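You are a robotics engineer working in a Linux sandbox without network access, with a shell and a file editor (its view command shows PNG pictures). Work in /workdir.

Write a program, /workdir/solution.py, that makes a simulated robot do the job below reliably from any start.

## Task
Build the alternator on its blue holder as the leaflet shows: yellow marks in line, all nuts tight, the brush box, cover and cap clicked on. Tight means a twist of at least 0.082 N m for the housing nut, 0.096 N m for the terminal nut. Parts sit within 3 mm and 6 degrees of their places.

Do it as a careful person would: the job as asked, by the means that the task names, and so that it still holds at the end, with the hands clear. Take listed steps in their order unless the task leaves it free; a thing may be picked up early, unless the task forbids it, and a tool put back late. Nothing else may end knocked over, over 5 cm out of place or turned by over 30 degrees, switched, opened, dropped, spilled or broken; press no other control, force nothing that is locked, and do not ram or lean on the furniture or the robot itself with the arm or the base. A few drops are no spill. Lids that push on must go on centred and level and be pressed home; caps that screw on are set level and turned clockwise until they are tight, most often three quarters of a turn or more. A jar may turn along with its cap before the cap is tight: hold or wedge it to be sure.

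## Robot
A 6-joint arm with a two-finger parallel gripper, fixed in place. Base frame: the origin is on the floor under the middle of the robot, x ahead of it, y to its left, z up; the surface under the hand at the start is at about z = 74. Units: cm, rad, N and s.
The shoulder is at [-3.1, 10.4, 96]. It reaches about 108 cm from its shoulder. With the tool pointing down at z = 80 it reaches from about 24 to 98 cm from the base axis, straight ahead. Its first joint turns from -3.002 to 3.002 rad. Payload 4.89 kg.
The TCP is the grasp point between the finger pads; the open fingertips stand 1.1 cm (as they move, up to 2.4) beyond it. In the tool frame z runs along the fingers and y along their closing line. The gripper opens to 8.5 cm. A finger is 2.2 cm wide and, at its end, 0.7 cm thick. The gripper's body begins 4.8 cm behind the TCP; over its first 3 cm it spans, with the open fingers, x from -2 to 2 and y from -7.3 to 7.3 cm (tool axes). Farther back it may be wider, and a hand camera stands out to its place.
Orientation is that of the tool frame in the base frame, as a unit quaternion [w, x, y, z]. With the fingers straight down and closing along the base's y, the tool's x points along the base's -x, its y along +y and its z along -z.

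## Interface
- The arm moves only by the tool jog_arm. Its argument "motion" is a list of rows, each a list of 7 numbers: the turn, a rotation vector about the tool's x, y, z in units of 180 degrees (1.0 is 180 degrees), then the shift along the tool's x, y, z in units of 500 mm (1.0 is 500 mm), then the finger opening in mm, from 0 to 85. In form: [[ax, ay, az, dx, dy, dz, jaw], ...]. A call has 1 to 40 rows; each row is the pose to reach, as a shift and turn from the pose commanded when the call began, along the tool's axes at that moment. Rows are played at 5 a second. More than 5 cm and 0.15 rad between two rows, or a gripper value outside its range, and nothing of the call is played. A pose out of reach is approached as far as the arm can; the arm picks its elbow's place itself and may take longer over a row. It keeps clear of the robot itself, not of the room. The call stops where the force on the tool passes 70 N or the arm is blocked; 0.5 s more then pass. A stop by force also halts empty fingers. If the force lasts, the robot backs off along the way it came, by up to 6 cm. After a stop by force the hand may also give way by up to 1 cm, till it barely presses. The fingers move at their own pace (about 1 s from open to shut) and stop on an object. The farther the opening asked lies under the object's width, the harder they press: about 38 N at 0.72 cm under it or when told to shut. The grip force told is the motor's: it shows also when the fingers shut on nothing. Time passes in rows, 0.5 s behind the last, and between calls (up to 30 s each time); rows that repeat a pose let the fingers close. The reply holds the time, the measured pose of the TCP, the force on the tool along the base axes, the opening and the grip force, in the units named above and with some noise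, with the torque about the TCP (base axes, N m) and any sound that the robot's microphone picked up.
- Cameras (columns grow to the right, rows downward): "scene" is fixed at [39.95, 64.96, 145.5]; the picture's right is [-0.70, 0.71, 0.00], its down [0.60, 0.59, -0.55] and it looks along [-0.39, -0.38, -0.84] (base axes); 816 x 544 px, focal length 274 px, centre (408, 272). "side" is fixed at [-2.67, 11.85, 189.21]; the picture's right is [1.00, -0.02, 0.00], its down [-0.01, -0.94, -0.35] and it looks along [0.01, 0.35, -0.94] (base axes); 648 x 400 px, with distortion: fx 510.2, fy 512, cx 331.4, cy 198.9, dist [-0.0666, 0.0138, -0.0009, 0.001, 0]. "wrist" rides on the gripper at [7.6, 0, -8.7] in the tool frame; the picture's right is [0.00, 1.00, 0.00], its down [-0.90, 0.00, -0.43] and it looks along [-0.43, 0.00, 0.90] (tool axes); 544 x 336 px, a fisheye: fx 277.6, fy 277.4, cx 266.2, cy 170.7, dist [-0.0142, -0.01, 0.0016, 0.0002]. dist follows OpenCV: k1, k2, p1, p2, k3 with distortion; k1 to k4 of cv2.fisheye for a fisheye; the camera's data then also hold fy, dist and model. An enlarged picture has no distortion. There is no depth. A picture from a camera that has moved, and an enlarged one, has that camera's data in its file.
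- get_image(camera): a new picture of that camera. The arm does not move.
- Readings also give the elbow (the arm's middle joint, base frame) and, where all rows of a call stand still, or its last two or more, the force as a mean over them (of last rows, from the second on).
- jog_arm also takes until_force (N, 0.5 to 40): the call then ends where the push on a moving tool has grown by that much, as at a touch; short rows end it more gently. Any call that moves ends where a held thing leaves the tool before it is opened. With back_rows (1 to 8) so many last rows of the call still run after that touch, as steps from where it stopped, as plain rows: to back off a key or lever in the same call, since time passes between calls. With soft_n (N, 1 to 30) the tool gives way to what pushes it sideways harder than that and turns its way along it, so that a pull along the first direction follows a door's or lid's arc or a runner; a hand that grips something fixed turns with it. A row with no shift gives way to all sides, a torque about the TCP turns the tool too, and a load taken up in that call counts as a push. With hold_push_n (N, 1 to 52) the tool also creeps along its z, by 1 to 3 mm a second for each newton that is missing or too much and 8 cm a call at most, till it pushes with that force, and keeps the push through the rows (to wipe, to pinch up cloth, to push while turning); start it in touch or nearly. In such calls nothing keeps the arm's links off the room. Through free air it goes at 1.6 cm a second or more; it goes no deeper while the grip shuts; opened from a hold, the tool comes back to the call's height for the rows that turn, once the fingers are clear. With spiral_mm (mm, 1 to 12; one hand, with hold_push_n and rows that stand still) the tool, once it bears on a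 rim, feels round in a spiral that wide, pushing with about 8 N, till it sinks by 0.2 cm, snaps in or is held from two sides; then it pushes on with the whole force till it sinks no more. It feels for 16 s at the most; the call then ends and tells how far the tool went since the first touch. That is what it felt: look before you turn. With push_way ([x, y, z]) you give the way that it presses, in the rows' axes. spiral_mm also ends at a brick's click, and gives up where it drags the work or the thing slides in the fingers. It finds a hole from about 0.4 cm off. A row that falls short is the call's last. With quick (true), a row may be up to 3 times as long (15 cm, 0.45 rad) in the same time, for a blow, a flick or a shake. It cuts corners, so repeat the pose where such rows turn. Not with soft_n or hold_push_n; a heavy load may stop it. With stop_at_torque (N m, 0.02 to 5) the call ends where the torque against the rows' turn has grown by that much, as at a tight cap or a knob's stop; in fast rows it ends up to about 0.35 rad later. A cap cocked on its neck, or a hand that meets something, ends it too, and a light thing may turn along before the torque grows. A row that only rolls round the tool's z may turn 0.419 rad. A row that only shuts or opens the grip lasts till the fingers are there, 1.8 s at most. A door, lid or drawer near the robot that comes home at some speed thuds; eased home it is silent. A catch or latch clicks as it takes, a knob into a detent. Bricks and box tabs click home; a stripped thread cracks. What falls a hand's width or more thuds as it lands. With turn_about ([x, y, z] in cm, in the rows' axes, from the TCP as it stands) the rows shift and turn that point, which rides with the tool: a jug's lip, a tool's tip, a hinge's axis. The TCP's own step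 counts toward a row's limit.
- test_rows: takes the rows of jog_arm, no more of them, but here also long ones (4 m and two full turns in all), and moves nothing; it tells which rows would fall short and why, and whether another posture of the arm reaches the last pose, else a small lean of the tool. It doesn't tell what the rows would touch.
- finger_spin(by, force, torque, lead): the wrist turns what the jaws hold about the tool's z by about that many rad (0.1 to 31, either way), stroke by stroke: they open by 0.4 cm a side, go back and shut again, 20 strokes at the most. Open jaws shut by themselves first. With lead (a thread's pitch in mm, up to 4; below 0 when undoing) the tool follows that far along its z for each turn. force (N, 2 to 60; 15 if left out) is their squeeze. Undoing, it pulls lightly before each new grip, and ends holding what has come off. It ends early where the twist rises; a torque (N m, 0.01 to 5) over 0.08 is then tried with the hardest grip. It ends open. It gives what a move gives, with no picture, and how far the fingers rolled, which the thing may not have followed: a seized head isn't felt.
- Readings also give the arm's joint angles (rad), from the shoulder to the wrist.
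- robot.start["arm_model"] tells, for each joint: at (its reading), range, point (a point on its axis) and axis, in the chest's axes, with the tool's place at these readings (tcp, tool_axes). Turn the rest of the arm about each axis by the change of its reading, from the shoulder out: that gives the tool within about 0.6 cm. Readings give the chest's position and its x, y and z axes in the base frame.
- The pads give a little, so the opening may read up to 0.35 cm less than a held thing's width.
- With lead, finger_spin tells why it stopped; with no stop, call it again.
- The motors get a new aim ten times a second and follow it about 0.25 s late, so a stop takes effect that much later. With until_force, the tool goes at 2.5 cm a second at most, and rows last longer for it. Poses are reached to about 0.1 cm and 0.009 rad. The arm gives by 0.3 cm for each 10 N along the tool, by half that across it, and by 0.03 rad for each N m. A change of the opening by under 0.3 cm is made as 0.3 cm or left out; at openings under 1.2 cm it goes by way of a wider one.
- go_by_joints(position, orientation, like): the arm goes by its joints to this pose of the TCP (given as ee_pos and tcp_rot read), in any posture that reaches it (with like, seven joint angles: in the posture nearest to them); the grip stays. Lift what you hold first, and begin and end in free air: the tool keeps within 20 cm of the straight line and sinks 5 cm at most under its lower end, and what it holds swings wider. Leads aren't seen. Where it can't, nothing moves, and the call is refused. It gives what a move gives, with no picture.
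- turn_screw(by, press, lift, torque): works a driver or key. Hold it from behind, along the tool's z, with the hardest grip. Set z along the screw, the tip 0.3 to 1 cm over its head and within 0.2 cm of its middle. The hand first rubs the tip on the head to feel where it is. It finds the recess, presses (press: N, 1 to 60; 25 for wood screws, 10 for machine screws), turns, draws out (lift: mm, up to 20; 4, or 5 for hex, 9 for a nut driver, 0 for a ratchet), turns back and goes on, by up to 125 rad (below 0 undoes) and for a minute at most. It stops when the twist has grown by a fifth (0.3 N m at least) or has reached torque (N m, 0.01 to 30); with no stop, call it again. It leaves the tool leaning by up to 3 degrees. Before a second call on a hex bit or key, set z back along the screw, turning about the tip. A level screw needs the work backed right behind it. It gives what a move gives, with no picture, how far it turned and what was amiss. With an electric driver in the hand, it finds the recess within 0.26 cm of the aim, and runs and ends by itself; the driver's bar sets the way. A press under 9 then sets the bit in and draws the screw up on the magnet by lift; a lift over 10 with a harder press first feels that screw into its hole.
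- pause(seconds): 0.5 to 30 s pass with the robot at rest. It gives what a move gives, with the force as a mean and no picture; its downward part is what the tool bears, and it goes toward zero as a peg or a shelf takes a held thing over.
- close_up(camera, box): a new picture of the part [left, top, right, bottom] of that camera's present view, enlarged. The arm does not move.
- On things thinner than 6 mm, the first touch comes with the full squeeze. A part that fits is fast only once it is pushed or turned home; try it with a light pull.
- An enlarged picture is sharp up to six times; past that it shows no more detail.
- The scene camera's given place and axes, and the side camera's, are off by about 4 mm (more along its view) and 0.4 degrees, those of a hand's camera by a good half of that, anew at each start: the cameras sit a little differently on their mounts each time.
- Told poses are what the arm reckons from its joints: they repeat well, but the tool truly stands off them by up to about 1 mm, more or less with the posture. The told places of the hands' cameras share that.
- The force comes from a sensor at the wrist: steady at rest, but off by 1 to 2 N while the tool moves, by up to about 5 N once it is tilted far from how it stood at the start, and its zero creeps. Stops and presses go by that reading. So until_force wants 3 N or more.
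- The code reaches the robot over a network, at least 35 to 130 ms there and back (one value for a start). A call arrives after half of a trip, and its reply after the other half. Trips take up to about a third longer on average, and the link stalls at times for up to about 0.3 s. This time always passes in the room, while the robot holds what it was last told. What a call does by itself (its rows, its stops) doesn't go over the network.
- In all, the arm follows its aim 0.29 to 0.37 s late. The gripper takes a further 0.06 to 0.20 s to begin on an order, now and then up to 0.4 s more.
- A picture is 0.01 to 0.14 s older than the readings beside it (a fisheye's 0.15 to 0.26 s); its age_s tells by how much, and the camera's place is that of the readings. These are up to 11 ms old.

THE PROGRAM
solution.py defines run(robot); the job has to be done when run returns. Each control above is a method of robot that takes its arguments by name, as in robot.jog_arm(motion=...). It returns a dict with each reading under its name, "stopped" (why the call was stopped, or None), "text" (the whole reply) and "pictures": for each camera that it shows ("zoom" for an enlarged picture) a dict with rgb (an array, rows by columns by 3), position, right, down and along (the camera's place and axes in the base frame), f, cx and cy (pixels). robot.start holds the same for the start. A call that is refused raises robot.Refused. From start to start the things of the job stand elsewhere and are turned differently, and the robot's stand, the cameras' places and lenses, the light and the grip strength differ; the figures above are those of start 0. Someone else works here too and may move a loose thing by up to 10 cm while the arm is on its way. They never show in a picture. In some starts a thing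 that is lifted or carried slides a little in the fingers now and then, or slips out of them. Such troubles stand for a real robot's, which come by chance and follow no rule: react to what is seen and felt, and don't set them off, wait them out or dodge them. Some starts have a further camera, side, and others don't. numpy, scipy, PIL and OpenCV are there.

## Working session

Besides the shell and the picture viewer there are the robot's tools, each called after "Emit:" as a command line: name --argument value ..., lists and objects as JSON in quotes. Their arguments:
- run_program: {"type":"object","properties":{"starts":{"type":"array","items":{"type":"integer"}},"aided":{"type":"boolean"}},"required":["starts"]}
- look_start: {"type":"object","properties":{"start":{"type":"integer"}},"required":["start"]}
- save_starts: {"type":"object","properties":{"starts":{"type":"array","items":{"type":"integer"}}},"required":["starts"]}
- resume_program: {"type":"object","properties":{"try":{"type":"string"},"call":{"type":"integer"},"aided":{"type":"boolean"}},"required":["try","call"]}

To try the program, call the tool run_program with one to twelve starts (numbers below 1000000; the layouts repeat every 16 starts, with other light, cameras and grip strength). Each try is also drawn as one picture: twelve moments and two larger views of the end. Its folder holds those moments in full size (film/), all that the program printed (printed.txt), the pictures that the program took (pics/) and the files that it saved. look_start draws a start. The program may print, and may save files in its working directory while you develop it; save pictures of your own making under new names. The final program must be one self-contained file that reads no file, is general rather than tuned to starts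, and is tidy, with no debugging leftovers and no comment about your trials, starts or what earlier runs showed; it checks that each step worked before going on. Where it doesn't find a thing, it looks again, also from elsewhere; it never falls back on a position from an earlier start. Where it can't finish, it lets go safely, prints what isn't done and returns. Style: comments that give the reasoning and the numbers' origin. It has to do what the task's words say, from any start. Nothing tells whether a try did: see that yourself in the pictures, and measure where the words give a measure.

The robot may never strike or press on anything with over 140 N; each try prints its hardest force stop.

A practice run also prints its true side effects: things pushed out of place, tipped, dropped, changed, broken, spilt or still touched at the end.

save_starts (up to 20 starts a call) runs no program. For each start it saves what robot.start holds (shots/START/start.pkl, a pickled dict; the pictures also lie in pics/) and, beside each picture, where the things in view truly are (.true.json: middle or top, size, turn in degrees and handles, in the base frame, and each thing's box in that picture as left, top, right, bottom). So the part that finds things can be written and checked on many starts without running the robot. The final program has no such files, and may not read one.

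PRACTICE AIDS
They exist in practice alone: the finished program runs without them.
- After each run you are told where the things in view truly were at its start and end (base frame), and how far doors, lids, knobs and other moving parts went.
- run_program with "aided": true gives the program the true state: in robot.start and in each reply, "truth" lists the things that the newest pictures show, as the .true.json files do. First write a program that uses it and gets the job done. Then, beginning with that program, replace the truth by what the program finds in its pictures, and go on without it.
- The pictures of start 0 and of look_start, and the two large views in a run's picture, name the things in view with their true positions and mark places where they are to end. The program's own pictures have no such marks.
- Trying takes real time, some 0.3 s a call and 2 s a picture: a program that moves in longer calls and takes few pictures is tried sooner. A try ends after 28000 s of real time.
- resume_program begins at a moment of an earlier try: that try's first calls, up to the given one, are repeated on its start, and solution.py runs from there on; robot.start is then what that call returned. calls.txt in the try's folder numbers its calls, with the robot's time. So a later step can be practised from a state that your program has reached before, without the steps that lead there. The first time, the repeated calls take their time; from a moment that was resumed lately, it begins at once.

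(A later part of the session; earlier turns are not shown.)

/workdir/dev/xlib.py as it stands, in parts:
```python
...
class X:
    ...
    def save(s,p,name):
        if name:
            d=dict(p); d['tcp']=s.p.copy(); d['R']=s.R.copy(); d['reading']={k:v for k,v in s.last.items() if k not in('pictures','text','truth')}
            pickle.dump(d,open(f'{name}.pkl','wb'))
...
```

```bash
cd /workdir && cat src/f_scout.py
```

```text
# ------------------------------------------------------------------------------------------
# Scouting: the holder, the camera's true place, the parts and all else on the bench
# ------------------------------------------------------------------------------------------

SURVEY_HEIGHT = 34.0    # clear of the leaflet, which is 26 cm tall
LEAFLET_SAFE = 28.0


class Scout:
    """Arm and eye, with what they know of the bench."""

    def __init__(self, robot):
        self.robot = robot
        self.arm = Arm(robot)
        self.eye = Eye(robot, self.arm)
        self.bench = 74.0       # as the task tells, until the fingers have felt it
        self.holder = Part("holder")
        self.parts = [Part(name) for name in LOOKS for _ in range(4 if name == "housing nut" else 1)]
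        # Columns for all that is no part of this job.  Until it is charted, it may be anywhere.
        self.others = np.array([[0.0, 0.0, 200.0, self.bench + LEAFLET_SAFE]])
        self.spots = self.wood = None
        self.held = self.in_hand = None     # the part in the fingers, and its pose in the tool frame

    def standing(self, *but):
        return [part for part in [self.holder] + self.parts if part.pose and part not in (*but, self.held)]

    def loose(self, *but):
        return [part for part in self.standing(*but) if not part.built]

    def columns(self, *but):
        """All that stands on the bench, but for those parts."""
        return np.vstack([self.others] + [part.columns() for part in self.standing(*but)])

    def obstacles(self):
        """The columns, and the bench itself as one more, which may be passed a little nearer."""
        return np.vstack([self.columns(), [0.0, 0.0, 200.0, self.bench - 0.5]])

    def plan(self, goal, then=()):
        load = self.in_hand.out(self.held.shape.underside()) if self.held else np.zeros((0, 3))
        # What slides in the fingers sags, the more the farther it sticks out.
        load = np.vstack([load, load + np.outer(0.5 * np.linalg.norm(load[:, :2], axis=1), UP)])
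        # Someone may have moved a loose part by 10 cm: long ways keep that far from the tall ones if they can.
        doubts = [[*part.pose.p[:2], 16.0, part.pose.p[2] + part.shape.height] for part in self.loose()
                  if part.shape.height > 8 and norm((goal.p - self.arm.aim.p)[:2]) > 20]
        return (doubts and self.arm.plan(goal, np.vstack([self.obstacles(), doubts]), load, then)
                or self.arm.plan(goal, self.obstacles(), load, then))

    def go(self, goal):
        self.arm.follow(self.plan(goal))

    def go_to_any(self, goals):
        """To the first of the goals that the arm has a way to, and can rise from.  Tells whether there was one."""
        for goal in goals:
            path = self.arm.reaches(goal) and self.plan(goal, then=[goal.raised(1.5)])
            if path:
                self.arm.follow(path)
                return True
        return False

    def drawn_back(self, hand, opening=WIDE_OPEN):
        """The hand, drawn back along its fingers while there is room and then raised, until it is 2 cm clear."""
        points, columns = hand_points(round(opening, 1), 1.5), self.obstacles()
        for _ in range(30):
            back = hand @ Pose((0, 0, -1.0))
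            if (lift_needed(hand.out(points), columns) < 0.05 or self.arm.spare_reach(back) < 0.5
                    or gap(back.out(points), columns) < min(1.5, gap(hand.out(points), columns)) - 0.1):
                break
            hand = back
        return hand.raised(lift_needed(hand.out(points), columns))

    def find_holder(self):
        arm, pictures = self.arm, self.robot.start["pictures"]
        for swing in (0.7, -1.4, 0.7):
            for spot in itertools.islice(blue_spots(pictures, arm.shoulder, self.bench), 3):
                hand = arm.rolled(spot + SURVEY_HEIGHT * UP, 1.3)
                if self.go_to_any([hand.shifted(4 * hand.R[:, 0])]):
                    view = self.eye.look(spot, 19)
                    score, pose = find(self.holder.shape, [view], spot, 8.0)
                    note("holder", self.holder, pose, view, score)  #D
                    if score > 0.6:
                        self.holder.pose = pose
                        return
            # The arm itself may have hidden it from the fixed cameras.
            self.go_to_any([self.lookout(55, arm.polar(arm.tool.p)[1] + swing, 0.0)])
            pictures = {name: self.robot.get_image(camera=name)["pictures"][name] for name in pictures}
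        raise Trouble("the blue holder was not found")

    def lookout(self, radius, bearing, roll):
        foot = (self.arm.shoulder + radius * heading(bearing)) * [1, 1, 0]
        return self.arm.rolled(foot + (self.bench + SURVEY_HEIGHT) * UP, roll)

    def look_over(self, spots, roll):
        """Views of all those spots of the bench, from as few places as will do."""
        arm = self.arm
        middle = arm.polar(spots.mean(0))[1]
        hands = [self.lookout(r, middle + a, roll) for r in (49, 58, 67, 76) for a in np.arange(-1.0, 1.01, 0.1)]
        sees = np.array([self.eye.takes_in(hand, spots) for hand in hands])
        chosen, todo = [], sees.any(0)
        while todo.sum() > 0.015 * len(spots):
            # Spots that few places show come first, or they would each need one of their own.
            best = np.argmax((sees[:, todo] / sees[:, todo].sum(0)).sum(1))
            chosen.append(hands[best])
            todo &= ~sees[best]
        chosen.sort(key=lambda hand: arm.polar(hand.p)[1])
        if chosen and norm(chosen[0].p - arm.tool.p) > norm(chosen[-1].p - arm.tool.p):
            chosen.reverse()
        arm.jaw, views = WIDE_OPEN, []
        for hand in chosen:
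            r, bearing = arm.polar(hand.p)
            if self.go_to_any([hand, self.lookout(r + 8, bearing, roll)]):
                views += self.eye.look_around()
        for k, view in enumerate(views): dump(f"s{CALLS[0]:04d}_{k:02d}", view)  #D
        if not views:
            raise Trouble("the bench could not be looked over")
        return views

    def taken(self, but=None):
        """Circles in which no missing part need be looked for."""
        # The rotor's body stands high enough for a small part to lie beneath it.
        return np.vstack([[[*self.holder.pose.out([x, 0, 0])[:2], 5.4] for x in (-4, 0, 4)]]
                         + [[[*part.pose.p[:2], 1.5]] if part.name == "rotor" else part.footprint(0.35)
                            for part in self.standing(but)])

    def read_bench(self, views):
        chart = Chart(views, self.holder.pose, self.spots, self.wood)
        for part in self.parts:
            part.pose = None
        for part in self.parts:
            _, part.pose = chart.pick(part.name, [part.shape], self.taken())
        known = np.vstack([self.taken()] + [part.footprint(1.2) for part in self.standing()])
        others = chart.obstacles(known)
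        # Beyond the bench's front edge no wood shows either, but nothing stands there.
        self.others = others[np.linalg.norm(others[:, :2] - self.arm.shoulder[:2], axis=1) > 24]
        say("missing", [part.name for part in self.parts if not part.pose])  #D

    def survey(self):
        self.find_holder()
        # The kit is laid out within an arm's length of its holder.
        spots = self.holder.pose.out([(x, y, 0) for x in range(-45, 46, 3) for y in range(-28, 31, 3)])
        self.spots = spots[[24 < self.arm.polar(spot)[0] < 104 for spot in spots]]
        views = self.look_over(self.spots, 1.3)
        self.wood = wood_tint(views, self.spots)
        self.read_bench(views)
        self.calibrate()
        for view in views:
            view.correct(self.eye.fix)
        self.read_bench(views)
        for part in self.parts:
            if not part.pose:       # if it stays hidden, it is looked for again when its turn comes
                self.search_on_bench(part, self.spots)

    def perched(self, part):
        """Whether it lies on something else than the bare bench.  The holder's plate is 0.57 cm thick."""
        return part.pose.p[2] > self.bench + 0.45 or part.pose.tilt > 0.06

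    def look_from_sides(self, point, radius, height):
        """Two pictures of a place, from opposite sides."""
        arm, views = self.arm, []
        arm.jaw = WIDE_OPEN
        for roll in sorted((-1.4, 1.4), key=lambda roll: abs(roll - arm.roll(arm.tool))):
            hand = arm.rolled([*point[:2], height], roll)
            if self.go_to_any([self.drawn_back(hand.shifted(-back * hand.R[:, 0])) for back in (3, 6, 0)]):
                arm.rest()
                views.append(self.eye.look(point, radius))
        return views

    def search_on_things(self, part, last):
        """Looks for a part on whatever stands under the pose from which it fell.  Tells whether it lies there."""
        size, columns = SHAPES[part.name].size, self.columns(part)
        under = columns[np.linalg.norm(columns[:, :2] - last.p[:2], axis=1) < columns[:, 2] + size + 2]
        top = min(under[:, 3].max(initial=0.0), max(last.p[2] + 0.3, self.bench + 1.5))
        if top < self.bench + 0.3:
            return False
        part.pose = Pose.level([*last.p[:2], top], last.yaw)
        views = self.look_from_sides(np.r_[last.p[:2], (top + self.bench) / 2 + 1], 7 + size, top + 7 + 1.5 * size)
        for k, view in enumerate(views): dump(f"p{CALLS[0]:04d}_{k}", view, part=part.name, last=(last.p, last.R), heights=(self.bench, top))  #D
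        others = [other.pose.p for other in self.standing(part) if other.name == part.name] + part.refuted()
        found = []
        for radius, shape in itertools.product((2.5, 7.0), postures(part.name, SLANTED)):
            if all(score < 0.65 for score, *_ in found):
                fits = find_anyhow(shape, views, last, radius, (self.bench, top))
                found += [(score, pose, shape) for score, pose in fits
                          if pose.p[2] > self.bench - 0.35 and all(norm(pose.p - p) > 1.0 for p in others)]
        score, pose, shape = max(found, key=lambda entry: entry[0], default=(0.0, None, None))
        for k, view in enumerate(views): pose and note(f"perch{k}", type("P", (), dict(name=part.name, shape=shape)), pose, view, score, quiet=k)  #D
        if score < 0.35:
            return False
        close = pose.p[2] + shape.height + 3 + 1.2 * size
        views = self.look_from_sides(pose.out(shape.middle), size + 1.2, close) or views
        shape = shape if pose.tilt > 0.7 or shape.tilt else SHAPES[part.name]
        score, pose = best_of(shape, [fit(shape, pose.raised(high), views, (0.2, 0.2, 0.3, 0.1, 0.1, 0.1))
                                      for high in (0.0, 0.25, -0.25)], views)
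        # Most things come to rest level, and an outline says little about a tilt round its own axis.
        middle, levels = pose.out(shape.middle), []
        for posture, high in itertools.product(postures(part.name), (0.0, 0.25, -0.25)):
            foot = middle + (high - posture.middle[2]) * UP
            foot[2] = foot[2] if foot[2] > self.bench + 0.35 else self.bench
            levels.append((*find(posture, views, foot, 0.3 + norm(posture.middle[:2])), posture))
        say("levels", round(score, 2), round(pose.tilt, 2), shape.tilt, [(round(s, 2), round(p.p[2] - self.bench, 2), round(q.tilt, 2)) for s, p, q in levels])  #D
        # At a false height, the outline of a part on its head can mimic an upright one.
        score, pose, shape = max([(score - 0.05, pose, shape)] + levels,
                                 key=lambda entry: entry[0] - 0.1 * (entry[2].tilt == PI))
        for k, view in enumerate(views): note(f"perchclose{k}", type("P", (), dict(name=part.name, shape=shape)), pose, view, score, quiet=k)  #D
        # The rings of the parts beneath lend a small outline up to 0.5 of false support, a large one far less.
        if score < (0.4 if size > 4 else 0.53):
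            return False
        part.shape, part.pose, part.score = shape if shape.tilt else SHAPES[part.name], pose, score
        return True

    def search_on_bench(self, part, spots):
        """Looks for a part on those spots of the bench, from two sides.  Tells whether it lies there."""
        taken, views = np.vstack([self.taken(but=part)] + [[*p[:2], 1.5] for p in part.refuted()]), []
        for roll in (-1.3, 1.3):
            views += self.look_over(spots, roll)
            shape, pose = Chart(views, self.holder.pose, spots, self.wood).pick(part.name, postures(part.name), taken)
            say("search", part.name, shape.tilt, pose and (pose.p, pose.yaw))  #D
            if pose:
                charted, part.shape, part.pose = not part.pose, shape, pose
                if charted:     # as an unknown thing, which it is no longer
                    own = part.footprint(1.2)
                    self.others = self.others[(cdist(self.others[:, :2], own[:, :2]) > own[:, 2]).all(1)]
                return True
        return False

    def search_for(self, part):
        """Looks for a part that is not where it was: under that place, round it, then everywhere."""
        # One that a search has shown before, but a close look has not found level, may lean on something.
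        leaning, part.lost = part.lost, True
        if part.pose:
            last, steps = part.pose, np.arange(-12.0, 12.1, 3.0)
            foot = last.p * [1, 1, 0] + self.bench * UP
            if (leaning or self.perched(part)) and self.search_on_things(part, last):
                return
            part.pose = Pose.level(foot, last.yaw)
            if self.search_on_bench(part, foot + [(x, y, 0) for x in steps for y in steps if math.hypot(x, y) < 13.5]):
                return
        if not (self.search_on_bench(part, self.spots) or self.search_on_things(part, self.holder.pose.raised(18))):
            part.pose = None
            raise GiveUp(f"the {part.name} was not found")

    def calibrate(self):
        """Finds the holder's exact pose, and how the camera really sits on the hand."""
        arm, holder = self.arm, self.holder
        views = []
        # Opposite rolls tell the camera's offset, two heights its aim, two distances its roll.
        for roll, height, back in ((2.35, 12, 0), (0.8, 24, -4), (-0.8, 12, 4), (-2.35, 24, 2)):
            hand = arm.rolled(holder.pose.p + height * UP, roll)
            self.go(self.drawn_back(hand.shifted(hand.R[:, 0] * (back - 4))))
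            arm.rest()
            views.append(self.eye.look(holder.pose.p + 3 * UP, 9.0))
        # Pictures do not tell the camera's height over the fingertips; a touch on the ring does.
        arm.jaw = 0.0
        around = np.vstack([self.columns(holder), holder.columns()[holder.columns()[:, 3] > self.bench + 3.7]])
        spots = [holder.pose @ hand_pose(3.48 * heading(a) + (3.52 + tip_reach(0)) * UP, yaw)
                 for a in every(PI / 4) for yaw in every(PI / 4)]
        spot = max(filter(arm.reaches, spots), key=lambda spot: gap(spot.out(hand_points(0.0)), around)
                   - 0.1 * abs(arm.roll(spot) - arm.roll(arm.tool)))
        self.go(spot.raised(2.0))
        if arm.feel(spot.raised(-1.0), 4.0, 0.15):
            raise GiveUp("the holder's ring was not felt")
        self.bench = holder.pose.p[2] + arm.tool.p[2] - spot.p[2]
        arm.move(spot.raised(4.0))
        # Only its two unlike pins tell the holder's ends apart, so both ways round are tried.
        fits = []
        for flip in (0.0, PI):
            pose, fix = Pose.level([*holder.pose.p[:2], self.bench], holder.pose.yaw + flip), Pose()
            for view in views:
                view.correct(fix)
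            for windows in ((0.8, 0.5, 0.3, 0.2, 0.12), (0.1, 0.07, 0.05, 0.04)):
                pose, fix = fit(holder.shape, pose, views, (1, 1, 0.01, 0.003, 0.003, 0.1), windows, fix=fix)
            fits.append((mean_support(holder.shape, pose, views), pose, fix))
        score, holder.pose, self.eye.fix = max(fits, key=lambda entry: entry[0])
        say("calibrated", [round(entry[0], 3) for entry in fits], holder.pose.p, holder.pose.yaw, self.eye.fix.p, rotvec(self.eye.fix.R))  #D
        if score < 0.5:
            raise GiveUp("the holder could not be measured")
```

```bash
cd /workdir && python3 dev/final.py && cp solution.py old/final_1915.py && cp -r src old/src_1915 && wc -l solution.py
```

```text
2442 lines
used once: ['__matmul__']
undefined: set()
2442 solution.py
```

Emit:
run_program --starts '[150,151,152,153,154,155,156,157,158,159,160,161]'

```text
start 150: the program ran to its end; ended at 1451 s after 749 calls; force stops 0; side effects: none; picture: runs/053_start150/film.png
truly, at the start (base frame, cm): drive end housing middle [20.9, 56.2, 78.9], turned 122.0 degrees; large bearing middle [60.4, 30.1, 74.5], turned -85.0 degrees; wound stator middle [12.6, 77.4, 76.2], turned 174.0 degrees; small rotor middle [47.7, 63.5, 80.9], turned -44.0 degrees; small bearing middle [74.3, 27.9, 74.4], turned 131.0 degrees; bearing sleeve middle [58.1, 13.1, 74.5], turned 154.0 degrees; slip ring housing middle [38.1, 88.4, 79.0], turned 87.0 degrees; small rectifier middle [67.6, 43.3, 75.0], turned 53.0 degrees; blue regulator middle [49.6, 26.8, 75.0], turned -50.0 degrees; terminal bush middle [64.2, 23.6, 75.2], turned 141.0 degrees; housing nut middle [39.6, 32.8, 74.5], turned -46.0 degrees; housing nut middle [59.7, 57.3, 74.5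], turned 1.0 degrees; housing nut middle [33.9, 32.9, 74.5], turned -127.0 degrees; housing nut middle [35.6, 51.2, 74.5], turned -53.0 degrees; brush box middle [38.8, 43.4, 75.0], turned -85.0 degrees; end cover middle [85.9, 29.9, 76.3], turned 129.0 degrees
truly, at the end (base frame, cm): drive end housing middle [49.1, 52.2, 82.5], turned -45.0 degrees; large bearing middle [48.9, 52.4, 78.6], turned -53.0 degrees; wound stator middle [48.9, 52.5, 81.8], turned 143.0 degrees; small rotor middle [48.9, 52.5, 81.9], turned -37.0 degrees; small bearing middle [48.9, 52.4, 85.0], turned 161.0 degrees; bearing sleeve middle [48.9, 52.5, 85.0], turned -161.0 degrees; slip ring housing middle [48.9, 52.5, 87.5], turned -45.0 degrees; small rectifier middle [49.8, 53.4, 87.1], turned -45.0 degrees; blue regulator middle [46.3, 49.9, 87.1], turned -46.0 degrees; terminal bush middle [50.4, 49.1, 89.2], turned 178.0 degrees; housing nut middle [48.9, 58.6, 86.6], turned -42.0 degrees; housing nut middle [55.0, 52.4, 86.6], turned 177.0 degrees; housing nut middle [49.6, 46.3, 86.6], turned -125.0 degrees; housing nut middle [42.8, 53.2, 86.6], turned 153.0 degrees; brush box middle [48.4, 52.0, 88.2], turned -46.0 degrees; end cover middle [48.9, 52.5, 88.4], turned -45.0 degrees
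Done: drive end housing.
Done: large bearing.
Done: stator.
Done: rotor.
Done: small bearing.
Done: sleeve.
Done: slip ring housing.
Done: housing nut.
Done: regulator.
Done: rectifier.
Done: brush box.
Done: cover.
Done: bush.
Done: terminal nut.
Done: cap.
The alternator is built.

start 151: the program ran to its end; ended at 1461 s after 802 calls; force stops 0; side effects: none; picture: runs/053_start151/film.png
truly, at the start (base frame, cm): drive end housing middle [39.9, 41.2, 78.9], turned -139.0 degrees; large bearing middle [59.9, 30.3, 74.5], turned -156.0 degrees; wound stator middle [30.5, 73.7, 76.2], turned -25.0 degrees; small rotor middle [57.7, 53.3, 80.9], turned -96.0 degrees; small bearing middle [70.0, 22.7, 74.4], turned -44.0 degrees; bearing sleeve middle [77.0, 24.9, 74.5], turned 55.0 degrees; slip ring housing middle [34.9, 58.1, 79.0], turned -38.0 degrees; small rectifier middle [72.3, 38.5, 75.0], turned 153.0 degrees; blue regulator middle [84.4, 24.6, 75.0], turned -38.0 degrees; terminal bush middle [61.6, 9.0, 75.2], turned 177.0 degrees; housing nut middle [80.7, 28.2, 74.5], turned 114.0 degrees; housing nut middle [48.0, 23.5, 74.5], turned -12.0 degrees; housing nut middle [65.1, 18.9, 74.5], turned -165.0 degrees; housing nut middle [69.2, 49.6, 74.5], turned 50.0 degrees; brush box middle [62.7, 0.5, 75.0], turned 81.0 degrees; end cover middle [95.5, 31.0, 76.3], turned 64.0 degrees
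truly, at the end (base frame, cm): drive end housing middle [56.2, 45.2, 82.5], turned -45.0 degrees; large bearing middle [56.0, 45.4, 78.6], turned -142.0 degrees; wound stator middle [56.0, 45.4, 81.8], turned -53.0 degrees; small rotor middle [56.0, 45.4, 81.9], turned -52.0 degrees; small bearing middle [56.0, 45.4, 85.0], turned -13.0 degrees; bearing sleeve middle [56.0, 45.4, 85.0], turned 85.0 degrees; slip ring housing middle [56.0, 45.4, 87.5], turned -45.0 degrees; small rectifier middle [56.9, 46.3, 87.1], turned -45.0 degrees; blue regulator middle [53.5, 42.9, 87.1], turned -45.0 degrees; terminal bush middle [57.5, 42.2, 89.2], turned -160.0 degrees; housing nut middle [49.9, 46.1, 86.6], turned 145.0 degrees; housing nut middle [55.9, 51.6, 86.6], turned 13.0 degrees; housing nut middle [56.7, 39.3, 86.6], turned 173.0 degrees; housing nut middle [62.1, 45.4, 86.6], turned -60.0 degrees; brush box middle [55.5, 44.9, 88.2], turned -46.0 degrees; end cover middle [56.0, 45.4, 88.4], turned -45.0 degrees
Done: drive end housing.
Done: large bearing.
Done: stator.
Done: rotor.
Done: small bearing.
Done: sleeve.
Trying again: the slip ring housing is not where it was.
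Done: slip ring housing.
Trying again: the part slipped out of the fingers.
Done: housing nut.
Done: regulator.
Done: rectifier.
Done: brush box.
Done: cover.
Done: bush.
Done: terminal nut.
Done: cap.
The alternator is built.

start 152: the program ran to its end; ended at 1639 s after 866 calls; force stops 0; side effects: none; picture: runs/053_start152/film.png
truly, at the start (base frame, cm): drive end housing middle [42.8, 14.5, 78.9], turned -118.0 degrees; large bearing middle [51.6, -39.1, 74.5], turned 8.0 degrees; wound stator middle [56.5, 33.2, 76.2], turned -67.0 degrees; small rotor middle [51.1, -3.3, 80.9], turned 19.0 degrees; small bearing middle [50.4, -50.5, 74.4], turned 145.0 degrees; bearing sleeve middle [55.8, -31.9, 74.5], turned 100.0 degrees; slip ring housing middle [65.6, 16.4, 79.0], turned -91.0 degrees; small rectifier middle [64.2, -31.8, 75.0], turned 96.0 degrees; blue regulator middle [50.3, -29.0, 75.0], turned -46.0 degrees; terminal bush middle [38.2, -49.7, 75.2], turned 71.0 degrees; housing nut middle [53.9, -23.5, 74.5], turned 9.0 degrees; housing nut middle [75.7, -37.6, 74.5], turned 12.0 degrees; housing nut middle [57.2, -44.5, 74.5], turned -9.0 degrees; housing nut middle [46.7, -13.7, 74.5], turned 145.0 degrees; brush box middle [42.8, -47.7, 75.0], turned 6.0 degrees; end cover middle [81.7, -47.6, 76.3], turned -28.0 degrees
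truly, at the end (base frame, cm): drive end housing middle [61.7, -12.8, 82.5], turned -90.0 degrees; large bearing middle [61.7, -12.5, 78.6], turned 38.0 degrees; wound stator middle [61.7, -12.5, 81.8], turned -155.0 degrees; small rotor middle [61.7, -12.5, 81.9], turned -16.0 degrees; small bearing middle [61.7, -12.5, 85.0], turned 175.0 degrees; bearing sleeve middle [61.7, -12.5, 85.0], turned 85.0 degrees; slip ring housing middle [61.7, -12.5, 87.5], turned -90.0 degrees; small rectifier middle [63.0, -12.5, 87.1], turned -90.0 degrees; blue regulator middle [58.1, -12.4, 87.1], turned -90.0 degrees; terminal bush middle [60.4, -15.8, 89.2], turned 109.0 degrees; housing nut middle [66.0, -16.9, 86.6], turned 34.0 degrees; housing nut middle [57.9, -7.7, 86.6], turned 157.0 degrees; housing nut middle [57.9, -17.4, 86.6], turned 11.0 degrees; housing nut middle [66.0, -8.2, 86.6], turned 138.0 degrees; brush box middle [61.0, -12.5, 88.2], turned -90.0 degrees; end cover middle [61.7, -12.5, 88.4], turned -91.0 degrees
Trying again: the part slipped out of the fingers.
Done: drive end housing.
Done: large bearing.
Trying again: the part slipped out of the fingers.
Done: stator.
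Trying again: the rotor is not where it was.
Done: rotor.
Done: small bearing.
Done: sleeve.
Done: slip ring housing.
Trying again: the part slipped out of the fingers.
Done: housing nut.
Done: regulator.
Done: rectifier.
Done: brush box.
Done: cover.
Done: bush.
Done: terminal nut.
Done: cap.
The alternator is built.

start 153: the program ran to its end; ended at 1445 s after 798 calls; force stops 0; side effects: none; picture: runs/053_start153/film.png
truly, at the start (base frame, cm): drive end housing middle [45.9, 14.4, 78.9], turned 10.0 degrees; large bearing middle [48.0, -2.9, 74.5], turned 64.0 degrees; wound stator middle [42.8, 46.4, 76.2], turned -58.0 degrees; small rotor middle [69.2, 4.9, 80.9], turned -163.0 degrees; small bearing middle [31.6, -17.8, 74.4], turned -130.0 degrees; bearing sleeve middle [54.2, -7.4, 74.5], turned 102.0 degrees; slip ring housing middle [76.7, 43.6, 79.0], turned -45.0 degrees; small rectifier middle [70.3, -13.0, 75.0], turned -90.0 degrees; blue regulator middle [50.6, -27.5, 75.0], turned 14.0 degrees; terminal bush middle [67.6, -39.9, 75.2], turned 99.0 degrees; housing nut middle [33.4, 2.8, 74.5], turned 141.0 degrees; housing nut middle [61.1, -14.5, 74.5], turned 51.0 degrees; housing nut middle [43.6, -10.6, 74.5], turned 40.0 degrees; housing nut middle [60.1, -34.4, 74.5], turned -129.0 degrees; brush box middle [51.0, 3.3, 75.0], turned -158.0 degrees; end cover middle [79.1, -31.0, 76.3], turned 44.0 degrees
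truly, at the end (base frame, cm): drive end housing middle [61.7, 7.2, 82.5], turned -90.0 degrees; large bearing middle [61.7, 7.5, 78.6], turned 82.0 degrees; wound stator middle [61.7, 7.5, 81.8], turned -103.0 degrees; small rotor middle [61.7, 7.5, 81.9], turned -165.0 degrees; small bearing middle [61.7, 7.5, 85.0], turned -70.0 degrees; bearing sleeve middle [61.7, 7.5, 85.0], turned 116.0 degrees; slip ring housing middle [61.8, 7.5, 87.5], turned -90.0 degrees; small rectifier middle [63.0, 7.5, 87.1], turned -89.0 degrees; blue regulator middle [58.1, 7.4, 87.1], turned 90.0 degrees; terminal bush middle [60.4, 4.1, 89.2], turned 80.0 degrees; housing nut middle [66.0, 11.8, 86.6], turned -83.0 degrees; housing nut middle [66.1, 3.1, 86.6], turned 125.0 degrees; housing nut middle [57.9, 12.3, 86.6], turned 173.0 degrees; housing nut middle [57.9, 2.6, 86.6], turned -168.0 degrees; brush box middle [61.1, 7.5, 88.2], turned -90.0 degrees; end cover middle [61.8, 7.5, 88.4], turned -90.0 degrees
Done: drive end housing.
Done: large bearing.
Done: stator.
Done: rotor.
Done: small bearing.
Done: sleeve.
Done: slip ring housing.
Done: housing nut.
Done: regulator.
Done: rectifier.
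Done: brush box.
Done: cover.
Done: bush.
Done: terminal nut.
Done: cap.
The alternator is built.

start 154: the program ran to its end; ended at 1551 s after 885 calls; force stops 0; side effects: none; picture: runs/053_start154/film.png
truly, at the start (base frame, cm): drive end housing middle [17.7, 46.8, 78.9], turned 28.0 degrees; large bearing middle [54.5, 35.7, 74.5], turned 78.0 degrees; wound stator middle [5.2, 65.5, 76.2], turned 3.0 degrees; small rotor middle [49.2, 58.7, 80.9], turned 70.0 degrees; small bearing middle [35.6, 61.1, 74.4], turned 170.0 degrees; bearing sleeve middle [37.9, 37.8, 74.5], turned -36.0 degrees; slip ring housing middle [27.8, 81.3, 79.0], turned 116.0 degrees; small rectifier middle [65.1, 42.3, 75.0], turned 136.0 degrees; blue regulator middle [29.8, 35.7, 75.0], turned -171.0 degrees; terminal bush middle [85.7, 28.3, 75.2], turned -107.0 degrees; housing nut middle [72.0, 35.0, 74.5], turned 52.0 degrees; housing nut middle [73.7, 38.3, 74.5], turned -11.0 degrees; housing nut middle [60.0, 20.5, 74.5], turned -167.0 degrees; housing nut middle [49.4, 21.6, 74.5], turned 59.0 degrees; brush box middle [62.0, 27.5, 75.0], turned -132.0 degrees; end cover middle [56.5, 2.0, 76.3], turned -126.0 degrees
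truly, at the end (base frame, cm): drive end housing middle [45.6, 48.7, 82.5], turned -45.0 degrees; large bearing middle [45.4, 48.9, 78.6], turned 111.0 degrees; wound stator middle [45.5, 48.9, 81.8], turned -43.0 degrees; small rotor middle [45.4, 48.9, 81.9], turned 61.0 degrees; small bearing middle [45.5, 48.9, 85.0], turned 170.0 degrees; bearing sleeve middle [45.5, 48.9, 85.0], turned -36.0 degrees; slip ring housing middle [45.5, 49.0, 87.5], turned -45.0 degrees; small rectifier middle [46.4, 49.8, 87.1], turned -45.0 degrees; blue regulator middle [43.0, 46.4, 87.0], turned 135.0 degrees; terminal bush middle [46.9, 45.7, 89.2], turned -148.0 degrees; housing nut middle [46.2, 42.8, 86.6], turned 43.0 degrees; housing nut middle [39.3, 49.7, 86.6], turned 84.0 degrees; housing nut middle [45.5, 55.1, 86.6], turned -106.0 degrees; housing nut middle [51.6, 48.9, 86.6], turned -79.0 degrees; brush box middle [45.0, 48.5, 88.2], turned -45.0 degrees; end cover middle [45.5, 49.0, 88.4], turned -45.0 degrees
Done: drive end housing.
Done: large bearing.
Done: stator.
Done: rotor.
Done: small bearing.
Done: sleeve.
Done: slip ring housing.
Done: housing nut.
Done: regulator.
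Done: rectifier.
Done: brush box.
Done: cover.
Trying again: the part slipped out of the fingers.
Done: bush.
Done: terminal nut.
Done: cap.
The alternator is built.

start 155: the program ran to its end; ended at 1364 s after 776 calls; force stops 0; side effects: none; picture: runs/053_start155/film.png
truly, at the start (base frame, cm): drive end housing middle [52.3, 11.8, 78.9], turned 83.0 degrees; large bearing middle [52.2, -1.4, 74.5], turned -14.0 degrees; wound stator middle [47.7, 33.3, 76.2], turned 15.0 degrees; small rotor middle [65.8, 15.4, 80.9], turned 8.0 degrees; small bearing middle [49.7, -50.5, 74.4], turned 56.0 degrees; bearing sleeve middle [38.7, -3.8, 74.5], turned -116.0 degrees; slip ring housing middle [70.2, 29.4, 79.0], turned 160.0 degrees; small rectifier middle [70.3, -31.6, 75.0], turned 8.0 degrees; blue regulator middle [53.4, -19.8, 75.0], turned 71.0 degrees; terminal bush middle [49.3, -37.7, 75.2], turned 81.0 degrees; housing nut middle [62.6, -36.9, 74.5], turned 175.0 degrees; housing nut middle [54.9, -25.9, 74.5], turned -110.0 degrees; housing nut middle [43.2, -11.3, 74.5], turned 102.0 degrees; housing nut middle [49.9, -12.5, 74.5], turned -111.0 degrees; brush box middle [62.7, -48.7, 75.0], turned -72.0 degrees; end cover middle [78.2, -44.7, 76.3], turned -125.0 degrees
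truly, at the end (base frame, cm): drive end housing middle [61.7, -7.8, 82.5], turned -90.0 degrees; large bearing middle [61.7, -7.5, 78.6], turned -22.0 degrees; wound stator middle [61.7, -7.6, 81.8], turned -28.0 degrees; small rotor middle [61.7, -7.5, 81.9], turned -15.0 degrees; small bearing middle [61.7, -7.5, 85.0], turned 57.0 degrees; bearing sleeve middle [61.7, -7.5, 85.0], turned -116.0 degrees; slip ring housing middle [61.7, -7.6, 87.5], turned -90.0 degrees; small rectifier middle [63.0, -7.5, 87.1], turned -90.0 degrees; blue regulator middle [58.1, -7.6, 87.1], turned 90.0 degrees; terminal bush middle [60.4, -10.9, 89.2], turned 104.0 degrees; housing nut middle [57.9, -12.4, 86.6], turned -174.0 degrees; housing nut middle [57.9, -2.7, 86.6], turned 37.0 degrees; housing nut middle [66.0, -3.2, 86.6], turned 147.0 degrees; housing nut middle [66.0, -11.9, 86.6], turned -70.0 degrees; brush box middle [61.0, -7.6, 88.2], turned -89.0 degrees; end cover middle [61.7, -7.6, 88.4], turned -90.0 degrees
Done: drive end housing.
Done: large bearing.
Done: stator.
Done: rotor.
Done: small bearing.
Done: sleeve.
Done: slip ring housing.
Done: housing nut.
Done: regulator.
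Done: rectifier.
Done: brush box.
Done: cover.
Done: bush.
Trying again: the part slipped out of the fingers.
Done: terminal nut.
Done: cap.
The alternator is built.

start 156: the program ran to its end; ended at 1541 s after 830 calls; force stops 0; side effects: none; picture: runs/053_start156/film.png
truly, at the start (base frame, cm): drive end housing middle [44.6, 23.7, 78.9], turned -3.0 degrees; large bearing middle [66.4, 7.5, 74.5], turned -110.0 degrees; wound stator middle [35.8, 78.4, 76.2], turned -154.0 degrees; small rotor middle [29.2, 57.4, 80.9], turned 112.0 degrees; small bearing middle [66.3, 19.6, 74.4], turned 119.0 degrees; bearing sleeve middle [78.8, 3.1, 74.5], turned -38.0 degrees; slip ring housing middle [34.3, 42.6, 79.0], turned 58.0 degrees; small rectifier middle [73.6, 32.4, 75.0], turned -90.0 degrees; blue regulator middle [63.6, 24.9, 75.0], turned -114.0 degrees; terminal bush middle [73.6, 1.2, 75.2], turned -155.0 degrees; housing nut middle [57.4, 49.7, 74.5], turned -144.0 degrees; housing nut middle [61.0, 46.1, 74.5], turned 67.0 degrees; housing nut middle [65.3, 14.2, 74.5], turned -90.0 degrees; housing nut middle [83.4, 30.4, 74.5], turned 65.0 degrees; brush box middle [73.9, 15.6, 75.0], turned -168.0 degrees; end cover middle [91.9, 20.4, 76.3], turned 126.0 degrees
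truly, at the end (base frame, cm): drive end housing middle [56.1, 38.1, 82.5], turned -45.0 degrees; large bearing middle [56.0, 38.3, 78.6], turned -128.0 degrees; wound stator middle [55.9, 38.3, 81.8], turned -154.0 degrees; small rotor middle [55.9, 38.3, 81.9], turned 84.0 degrees; small bearing middle [56.0, 38.3, 85.0], turned 149.0 degrees; slip ring housing middle [56.0, 38.4, 87.5], turned -45.0 degrees; small rectifier middle [56.8, 39.3, 87.1], turned -45.0 degrees; blue regulator middle [53.4, 35.8, 87.1], turned -45.0 degrees; terminal bush middle [57.4, 35.0, 89.2], turned -118.0 degrees; housing nut middle [62.1, 38.3, 86.6], turned 21.0 degrees; housing nut middle [56.7, 32.2, 86.6], turned -12.0 degrees; housing nut middle [56.0, 44.5, 86.6], turned -172.0 degrees; housing nut middle [49.8, 39.1, 86.6], turned 131.0 degrees; brush box middle [55.5, 37.9, 88.2], turned -45.0 degrees; end cover middle [56.0, 38.4, 88.4], turned -45.0 degrees; terminal nut middle [57.4, 35.0, 90.9], turned 7.0 degrees
Done: drive end housing.
Trying again: the part slipped out of the fingers.
Done: large bearing.
Trying again: the part slipped out of the fingers.
Done: stator.
Done: rotor.
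Done: small bearing.
Done: sleeve.
Done: slip ring housing.
Done: housing nut.
Done: regulator.
Done: rectifier.
Done: brush box.
Trying again: the part slipped out of the fingers.
Done: cover.
Done: bush.
Done: terminal nut.
Done: cap.
The alternator is built.

start 157: the program ran to its end; ended at 1443 s after 798 calls; force stops 0; side effects: none; picture: runs/053_start157/film.png
truly, at the start (base frame, cm): drive end housing middle [24.0, 65.4, 78.9], turned 85.0 degrees; large bearing middle [33.2, 42.7, 74.5], turned -147.0 degrees; wound stator middle [1.7, 69.9, 76.2], turned 108.0 degrees; small rotor middle [42.1, 49.3, 80.9], turned 137.0 degrees; small bearing middle [93.9, 41.7, 74.4], turned -98.0 degrees; bearing sleeve middle [26.9, 47.5, 74.5], turned 22.0 degrees; slip ring housing middle [37.4, 86.5, 79.0], turned 116.0 degrees; small rectifier middle [65.9, 42.7, 75.0], turned -154.0 degrees; blue regulator middle [49.8, 16.4, 75.0], turned -3.0 degrees; terminal bush middle [52.9, 34.3, 75.2], turned -63.0 degrees; housing nut middle [56.5, 62.3, 74.5], turned 158.0 degrees; housing nut middle [76.6, 21.0, 74.5], turned 153.0 degrees; housing nut middle [56.8, 45.2, 74.5], turned 142.0 degrees; housing nut middle [58.6, 27.2, 74.5], turned 61.0 degrees; brush box middle [47.7, 37.4, 75.0], turned 97.0 degrees; end cover middle [80.1, 38.8, 76.3], turned -62.0 degrees
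truly, at the end (base frame, cm): drive end housing middle [49.1, 52.3, 82.5], turned -45.0 degrees; large bearing middle [48.9, 52.5, 78.6], turned -142.0 degrees; wound stator middle [48.9, 52.5, 81.8], turned 64.0 degrees; small rotor middle [48.9, 52.5, 81.9], turned 142.0 degrees; small bearing middle [48.9, 52.5, 85.0], turned -78.0 degrees; bearing sleeve middle [48.9, 52.5, 85.0], turned 7.0 degrees; slip ring housing middle [48.9, 52.5, 87.5], turned -45.0 degrees; small rectifier middle [49.8, 53.5, 87.1], turned -45.0 degrees; blue regulator middle [46.3, 50.1, 87.1], turned -45.0 degrees; terminal bush middle [50.4, 49.3, 89.2], turned -56.0 degrees; housing nut middle [55.1, 52.4, 86.6], turned -9.0 degrees; housing nut middle [49.6, 46.4, 86.6], turned 114.0 degrees; housing nut middle [48.9, 58.6, 86.6], turned -158.0 degrees; housing nut middle [42.8, 53.3, 86.6], turned -142.0 degrees; brush box middle [48.5, 52.0, 88.2], turned -45.0 degrees; end cover middle [48.9, 52.5, 88.4], turned -46.0 degrees
Done: drive end housing.
Done: large bearing.
Done: stator.
Done: rotor.
Done: small bearing.
Done: sleeve.
Done: slip ring housing.
Done: housing nut.
Done: regulator.
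Done: rectifier.
Done: brush box.
Done: cover.
Done: bush.
Done: terminal nut.
Done: cap.
The alternator is built.

start 158: the program ran to its end; ended at 1387 s after 749 calls; force stops 0; side effects: none; picture: runs/053_start158/film.png
truly, at the start (base frame, cm): drive end housing middle [41.7, 25.0, 78.9], turned -132.0 degrees; large bearing middle [69.2, 49.5, 74.5], turned 97.0 degrees; wound stator middle [42.2, 72.9, 76.2], turned -18.0 degrees; small rotor middle [54.2, 53.0, 80.9], turned 179.0 degrees; small bearing middle [56.1, 5.6, 74.4], turned -137.0 degrees; bearing sleeve middle [54.3, 11.1, 74.5], turned -30.0 degrees; slip ring housing middle [37.8, 43.7, 79.0], turned -158.0 degrees; small rectifier middle [70.9, 24.4, 75.0], turned -115.0 degrees; blue regulator middle [79.7, 11.7, 75.0], turned 74.0 degrees; terminal bush middle [92.7, 38.7, 75.2], turned 143.0 degrees; housing nut middle [47.8, 39.1, 74.5], turned 89.0 degrees; housing nut middle [68.5, -1.4, 74.5], turned 141.0 degrees; housing nut middle [72.4, 7.6, 74.5], turned 91.0 degrees; housing nut middle [54.1, 28.4, 74.5], turned -99.0 degrees; brush box middle [86.5, 13.9, 75.0], turned 75.0 degrees; end cover middle [102.3, 28.5, 76.3], turned 140.0 degrees
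truly, at the end (base frame, cm): drive end housing middle [59.7, 41.6, 82.5], turned -45.0 degrees; large bearing middle [59.5, 41.8, 78.6], turned 52.0 degrees; wound stator middle [59.5, 41.8, 81.8], turned -48.0 degrees; small rotor middle [59.5, 41.7, 81.9], turned 157.0 degrees; small bearing middle [59.5, 41.8, 85.0], turned -61.0 degrees; bearing sleeve middle [59.6, 41.8, 85.0], turned 0.0 degrees; slip ring housing middle [59.6, 41.8, 87.5], turned -45.0 degrees; small rectifier middle [60.5, 42.7, 87.1], turned -45.0 degrees; blue regulator middle [57.1, 39.2, 87.1], turned 135.0 degrees; terminal bush middle [60.9, 38.5, 89.2], turned 153.0 degrees; housing nut middle [65.7, 41.8, 86.6], turned -129.0 degrees; housing nut middle [60.3, 35.7, 86.6], turned 112.0 degrees; housing nut middle [59.5, 48.0, 86.6], turned -168.0 degrees; housing nut middle [53.4, 42.6, 86.6], turned 20.0 degrees; brush box middle [59.1, 41.3, 88.2], turned -45.0 degrees; end cover middle [59.6, 41.8, 88.4], turned -45.0 degrees
Done: drive end housing.
Done: large bearing.
Done: stator.
Done: rotor.
Done: small bearing.
Done: sleeve.
Done: slip ring housing.
Done: housing nut.
Done: regulator.
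Done: rectifier.
Done: brush box.
Done: cover.
Done: bush.
Done: terminal nut.
Done: cap.
The alternator is built.

start 159: the program ran to its end; ended at 1438 s after 777 calls; force stops 0; side effects: none; picture: runs/053_start159/film.png
truly, at the start (base frame, cm): drive end housing middle [36.4, 42.1, 78.9], turned -46.0 degrees; large bearing middle [46.1, 8.1, 74.5], turned -145.0 degrees; wound stator middle [19.0, 71.6, 76.2], turned 81.0 degrees; small rotor middle [20.4, 48.3, 80.9], turned 77.0 degrees; small bearing middle [50.6, 28.3, 74.4], turned -115.0 degrees; bearing sleeve middle [62.1, 41.3, 74.5], turned -43.0 degrees; slip ring housing middle [34.9, 84.8, 79.0], turned 13.0 degrees; small rectifier middle [40.6, 17.8, 75.0], turned 174.0 degrees; blue regulator middle [70.6, 12.1, 75.0], turned -83.0 degrees; terminal bush middle [59.6, -1.1, 75.2], turned -19.0 degrees; housing nut middle [67.4, 42.8, 74.5], turned 123.0 degrees; housing nut middle [56.3, 50.4, 74.5], turned 118.0 degrees; housing nut middle [68.0, 28.9, 74.5], turned -6.0 degrees; housing nut middle [68.5, 18.9, 74.5], turned -54.0 degrees; brush box middle [86.0, 54.5, 75.0], turned 13.0 degrees; end cover middle [78.7, 28.1, 76.3], turned -49.0 degrees
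truly, at the end (base frame, cm): drive end housing middle [45.6, 48.7, 82.5], turned -45.0 degrees; large bearing middle [45.4, 48.9, 78.6], turned -98.0 degrees; wound stator middle [45.4, 48.9, 81.8], turned 49.0 degrees; small rotor middle [45.4, 48.9, 81.9], turned 61.0 degrees; small bearing middle [45.4, 48.9, 85.0], turned -100.0 degrees; bearing sleeve middle [45.4, 48.9, 85.0], turned -27.0 degrees; slip ring housing middle [45.4, 48.9, 87.5], turned -45.0 degrees; small rectifier middle [46.3, 49.9, 87.1], turned -45.0 degrees; blue regulator middle [42.8, 46.4, 87.1], turned -45.0 degrees; terminal bush middle [46.8, 45.6, 89.2], turned 34.0 degrees; housing nut middle [39.3, 49.6, 86.6], turned -145.0 degrees; housing nut middle [51.5, 48.9, 86.6], turned -8.0 degrees; housing nut middle [45.4, 55.0, 86.6], turned 85.0 degrees; housing nut middle [46.1, 42.8, 86.6], turned -69.0 degrees; brush box middle [44.9, 48.4, 88.2], turned -45.0 degrees; end cover middle [45.4, 48.9, 88.4], turned -45.0 degrees
Done: drive end housing.
Done: large bearing.
Done: stator.
Done: rotor.
Done: small bearing.
Done: sleeve.
Done: slip ring housing.
Done: housing nut.
Done: regulator.
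Done: rectifier.
Done: brush box.
Done: cover.
Done: bush.
Done: terminal nut.
Done: cap.
The alternator is built.

start 160: the program ran to its end; ended at 1314 s after 750 calls; force stops 0; side effects: none; picture: runs/053_start160/film.png
truly, at the start (base frame, cm): drive end housing middle [1.6, 38.5, 78.9], turned 67.0 degrees; large bearing middle [8.3, 68.2, 74.5], turned 77.0 degrees; wound stator middle [-17.7, 52.4, 76.2], turned 0.0 degrees; small rotor middle [-31.0, 52.9, 80.9], turned -44.0 degrees; small bearing middle [33.8, 35.9, 74.4], turned 52.0 degrees; bearing sleeve middle [-11.9, 36.3, 74.5], turned 49.0 degrees; slip ring housing middle [-37.2, 73.3, 79.0], turned -137.0 degrees; small rectifier middle [28.1, 54.9, 75.0], turned -149.0 degrees; blue regulator middle [15.6, 44.1, 75.0], turned 48.0 degrees; terminal bush middle [12.7, 58.7, 75.2], turned -32.0 degrees; housing nut middle [17.0, 33.1, 74.5], turned 56.0 degrees; housing nut middle [15.8, 50.9, 74.5], turned 43.0 degrees; housing nut middle [35.4, 74.1, 74.5], turned -45.0 degrees; housing nut middle [25.9, 47.2, 74.5], turned -178.0 degrees; brush box middle [37.9, 61.5, 75.0], turned -144.0 degrees; end cover middle [32.4, 83.1, 76.3], turned 171.0 degrees
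truly, at the end (base frame, cm): drive end housing middle [2.8, 56.7, 82.5], turned 0.0 degrees; large bearing middle [2.5, 56.7, 78.6], turned 47.0 degrees; wound stator middle [2.5, 56.7, 81.8], turned -18.0 degrees; small rotor middle [2.5, 56.7, 81.9], turned -75.0 degrees; small bearing middle [2.5, 56.7, 85.0], turned 99.0 degrees; bearing sleeve middle [2.5, 56.7, 85.0], turned 37.0 degrees; slip ring housing middle [2.6, 56.7, 87.5], turned -1.0 degrees; small rectifier middle [2.6, 57.9, 87.1], turned 0.0 degrees; terminal bush middle [5.8, 55.3, 89.2], turned -32.0 degrees; housing nut middle [6.9, 61.0, 86.6], turned 153.0 degrees; housing nut middle [7.4, 52.9, 86.6], turned -23.0 degrees; housing nut middle [-2.3, 52.9, 86.6], turned -49.0 degrees; brush box middle [2.5, 56.0, 88.2], turned -1.0 degrees; end cover middle [2.6, 56.7, 88.4], turned 0.0 degrees; terminal nut middle [5.9, 55.3, 90.9], turned -62.0 degrees; terminal cap middle [5.9, 55.3, 92.3], turned 17.0 degrees
Done: drive end housing.
Done: large bearing.
Done: stator.
Done: rotor.
Done: small bearing.
Done: sleeve.
Done: slip ring housing.
Done: housing nut.
Done: regulator.
Done: rectifier.
Done: brush box.
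Done: cover.
Done: bush.
Done: terminal nut.
Done: cap.
The alternator is built.

start 161: the program ran to its end; ended at 1700 s after 954 calls; force stops 0; side effects: none; picture: runs/053_start161/film.png
truly, at the start (base frame, cm): drive end housing middle [26.1, 37.8, 78.9], turned -61.0 degrees; large bearing middle [77.8, 34.5, 74.5], turned 165.0 degrees; wound stator middle [26.2, 65.4, 76.2], turned -69.0 degrees; small rotor middle [41.7, 55.2, 80.9], turned -100.0 degrees; small bearing middle [46.7, 13.6, 74.4], turned 80.0 degrees; bearing sleeve middle [35.5, 44.7, 74.5], turned 162.0 degrees; slip ring housing middle [2.7, 60.9, 79.0], turned -108.0 degrees; small rectifier middle [65.0, 36.6, 75.0], turned 162.0 degrees; blue regulator middle [52.9, 57.1, 75.0], turned -38.0 degrees; terminal bush middle [60.9, 19.6, 75.2], turned -132.0 degrees; housing nut middle [60.1, 25.6, 74.5], turned 150.0 degrees; housing nut middle [89.8, 18.7, 74.5], turned -126.0 degrees; housing nut middle [33.8, 29.0, 74.5], turned 71.0 degrees; housing nut middle [66.9, 26.5, 74.5], turned -65.0 degrees; brush box middle [46.8, 33.3, 75.0], turned 112.0 degrees; end cover middle [75.9, 17.7, 76.3], turned 38.0 degrees
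truly, at the end (base frame, cm): drive end housing middle [49.1, 45.2, 82.5], turned -45.0 degrees; large bearing middle [48.9, 45.4, 78.6], turned -165.0 degrees; wound stator middle [48.9, 45.4, 81.8], turned -99.0 degrees; small rotor middle [48.8, 45.4, 81.9], turned -91.0 degrees; small bearing middle [48.9, 45.4, 85.0], turned 139.0 degrees; bearing sleeve middle [48.9, 45.4, 85.0], turned 147.0 degrees; slip ring housing middle [48.9, 45.4, 87.5], turned -45.0 degrees; small rectifier middle [49.8, 46.3, 87.1], turned -46.0 degrees; blue regulator middle [46.3, 42.9, 87.1], turned -45.0 degrees; terminal bush middle [50.3, 42.1, 89.2], turned -110.0 degrees; housing nut middle [42.8, 46.1, 86.6], turned -20.0 degrees; housing nut middle [49.6, 39.3, 86.6], turned -11.0 degrees; housing nut middle [55.0, 45.4, 86.6], turned 59.0 degrees; housing nut middle [48.9, 51.5, 86.6], turned -164.0 degrees; brush box middle [48.4, 44.9, 88.2], turned -45.0 degrees; end cover middle [48.9, 45.4, 88.4], turned -45.0 degrees
Done: drive end housing.
Done: large bearing.
Done: stator.
Done: rotor.
Done: small bearing.
Done: sleeve.
Done: slip ring housing.
Trying again: the part slipped out of the fingers.
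Trying again: the fingers did not get the housing nut.
Trying again: the fingers did not get the housing nut.
Trying again: the housing nut is not tight yet.
Done: housing nut.
Done: regulator.
Done: rectifier.
Done: brush box.
Done: cover.
Done: bush.
Done: terminal nut.
Done: cap.
The alternator is built.
```

```bash
cd /workdir && ls runs/053_start150 runs/053_start150/film && ls runs/053_start150/pics | tail -6 && python3 - <<'E'
from PIL import Image, ImageDraw
import glob
S=Image.new('RGB',(6*320,4*320))
for i,s in enumerate(range(150,162)):
    fs=sorted(glob.glob(f'runs/053_start{s}/pics/*.png'), key=lambda f:int(f.split('/')[-1].split('_')[0]))
    for k,f in enumerate(fs[-2:]):
        im=Image.open(f).convert('RGB').resize((320,320))
        ImageDraw.Draw(im).text((4,4),f'{s} {f.split("/")[-1]}',fill=(255,255,0))
        j=2*i+k
        S.paste(im,((j%6)*320,(j//6)*320))
S.save('tmp/s.png')
E
```

```text
runs/053_start150:
calls.txt
film
film.png
pics
printed.txt
solution.py

runs/053_start150/film:
00_0s.png
01_51s.png
02_103s.png
03_167s.png
04_241s.png
05_344s.png
06_483s.png
07_669s.png
08_872s.png
09_1081s.png
10_1263s.png
11_1451s.png
794_zoom.json
794_zoom.png
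801_zoom.json
801_zoom.png
804_zoom.json
804_zoom.png
```

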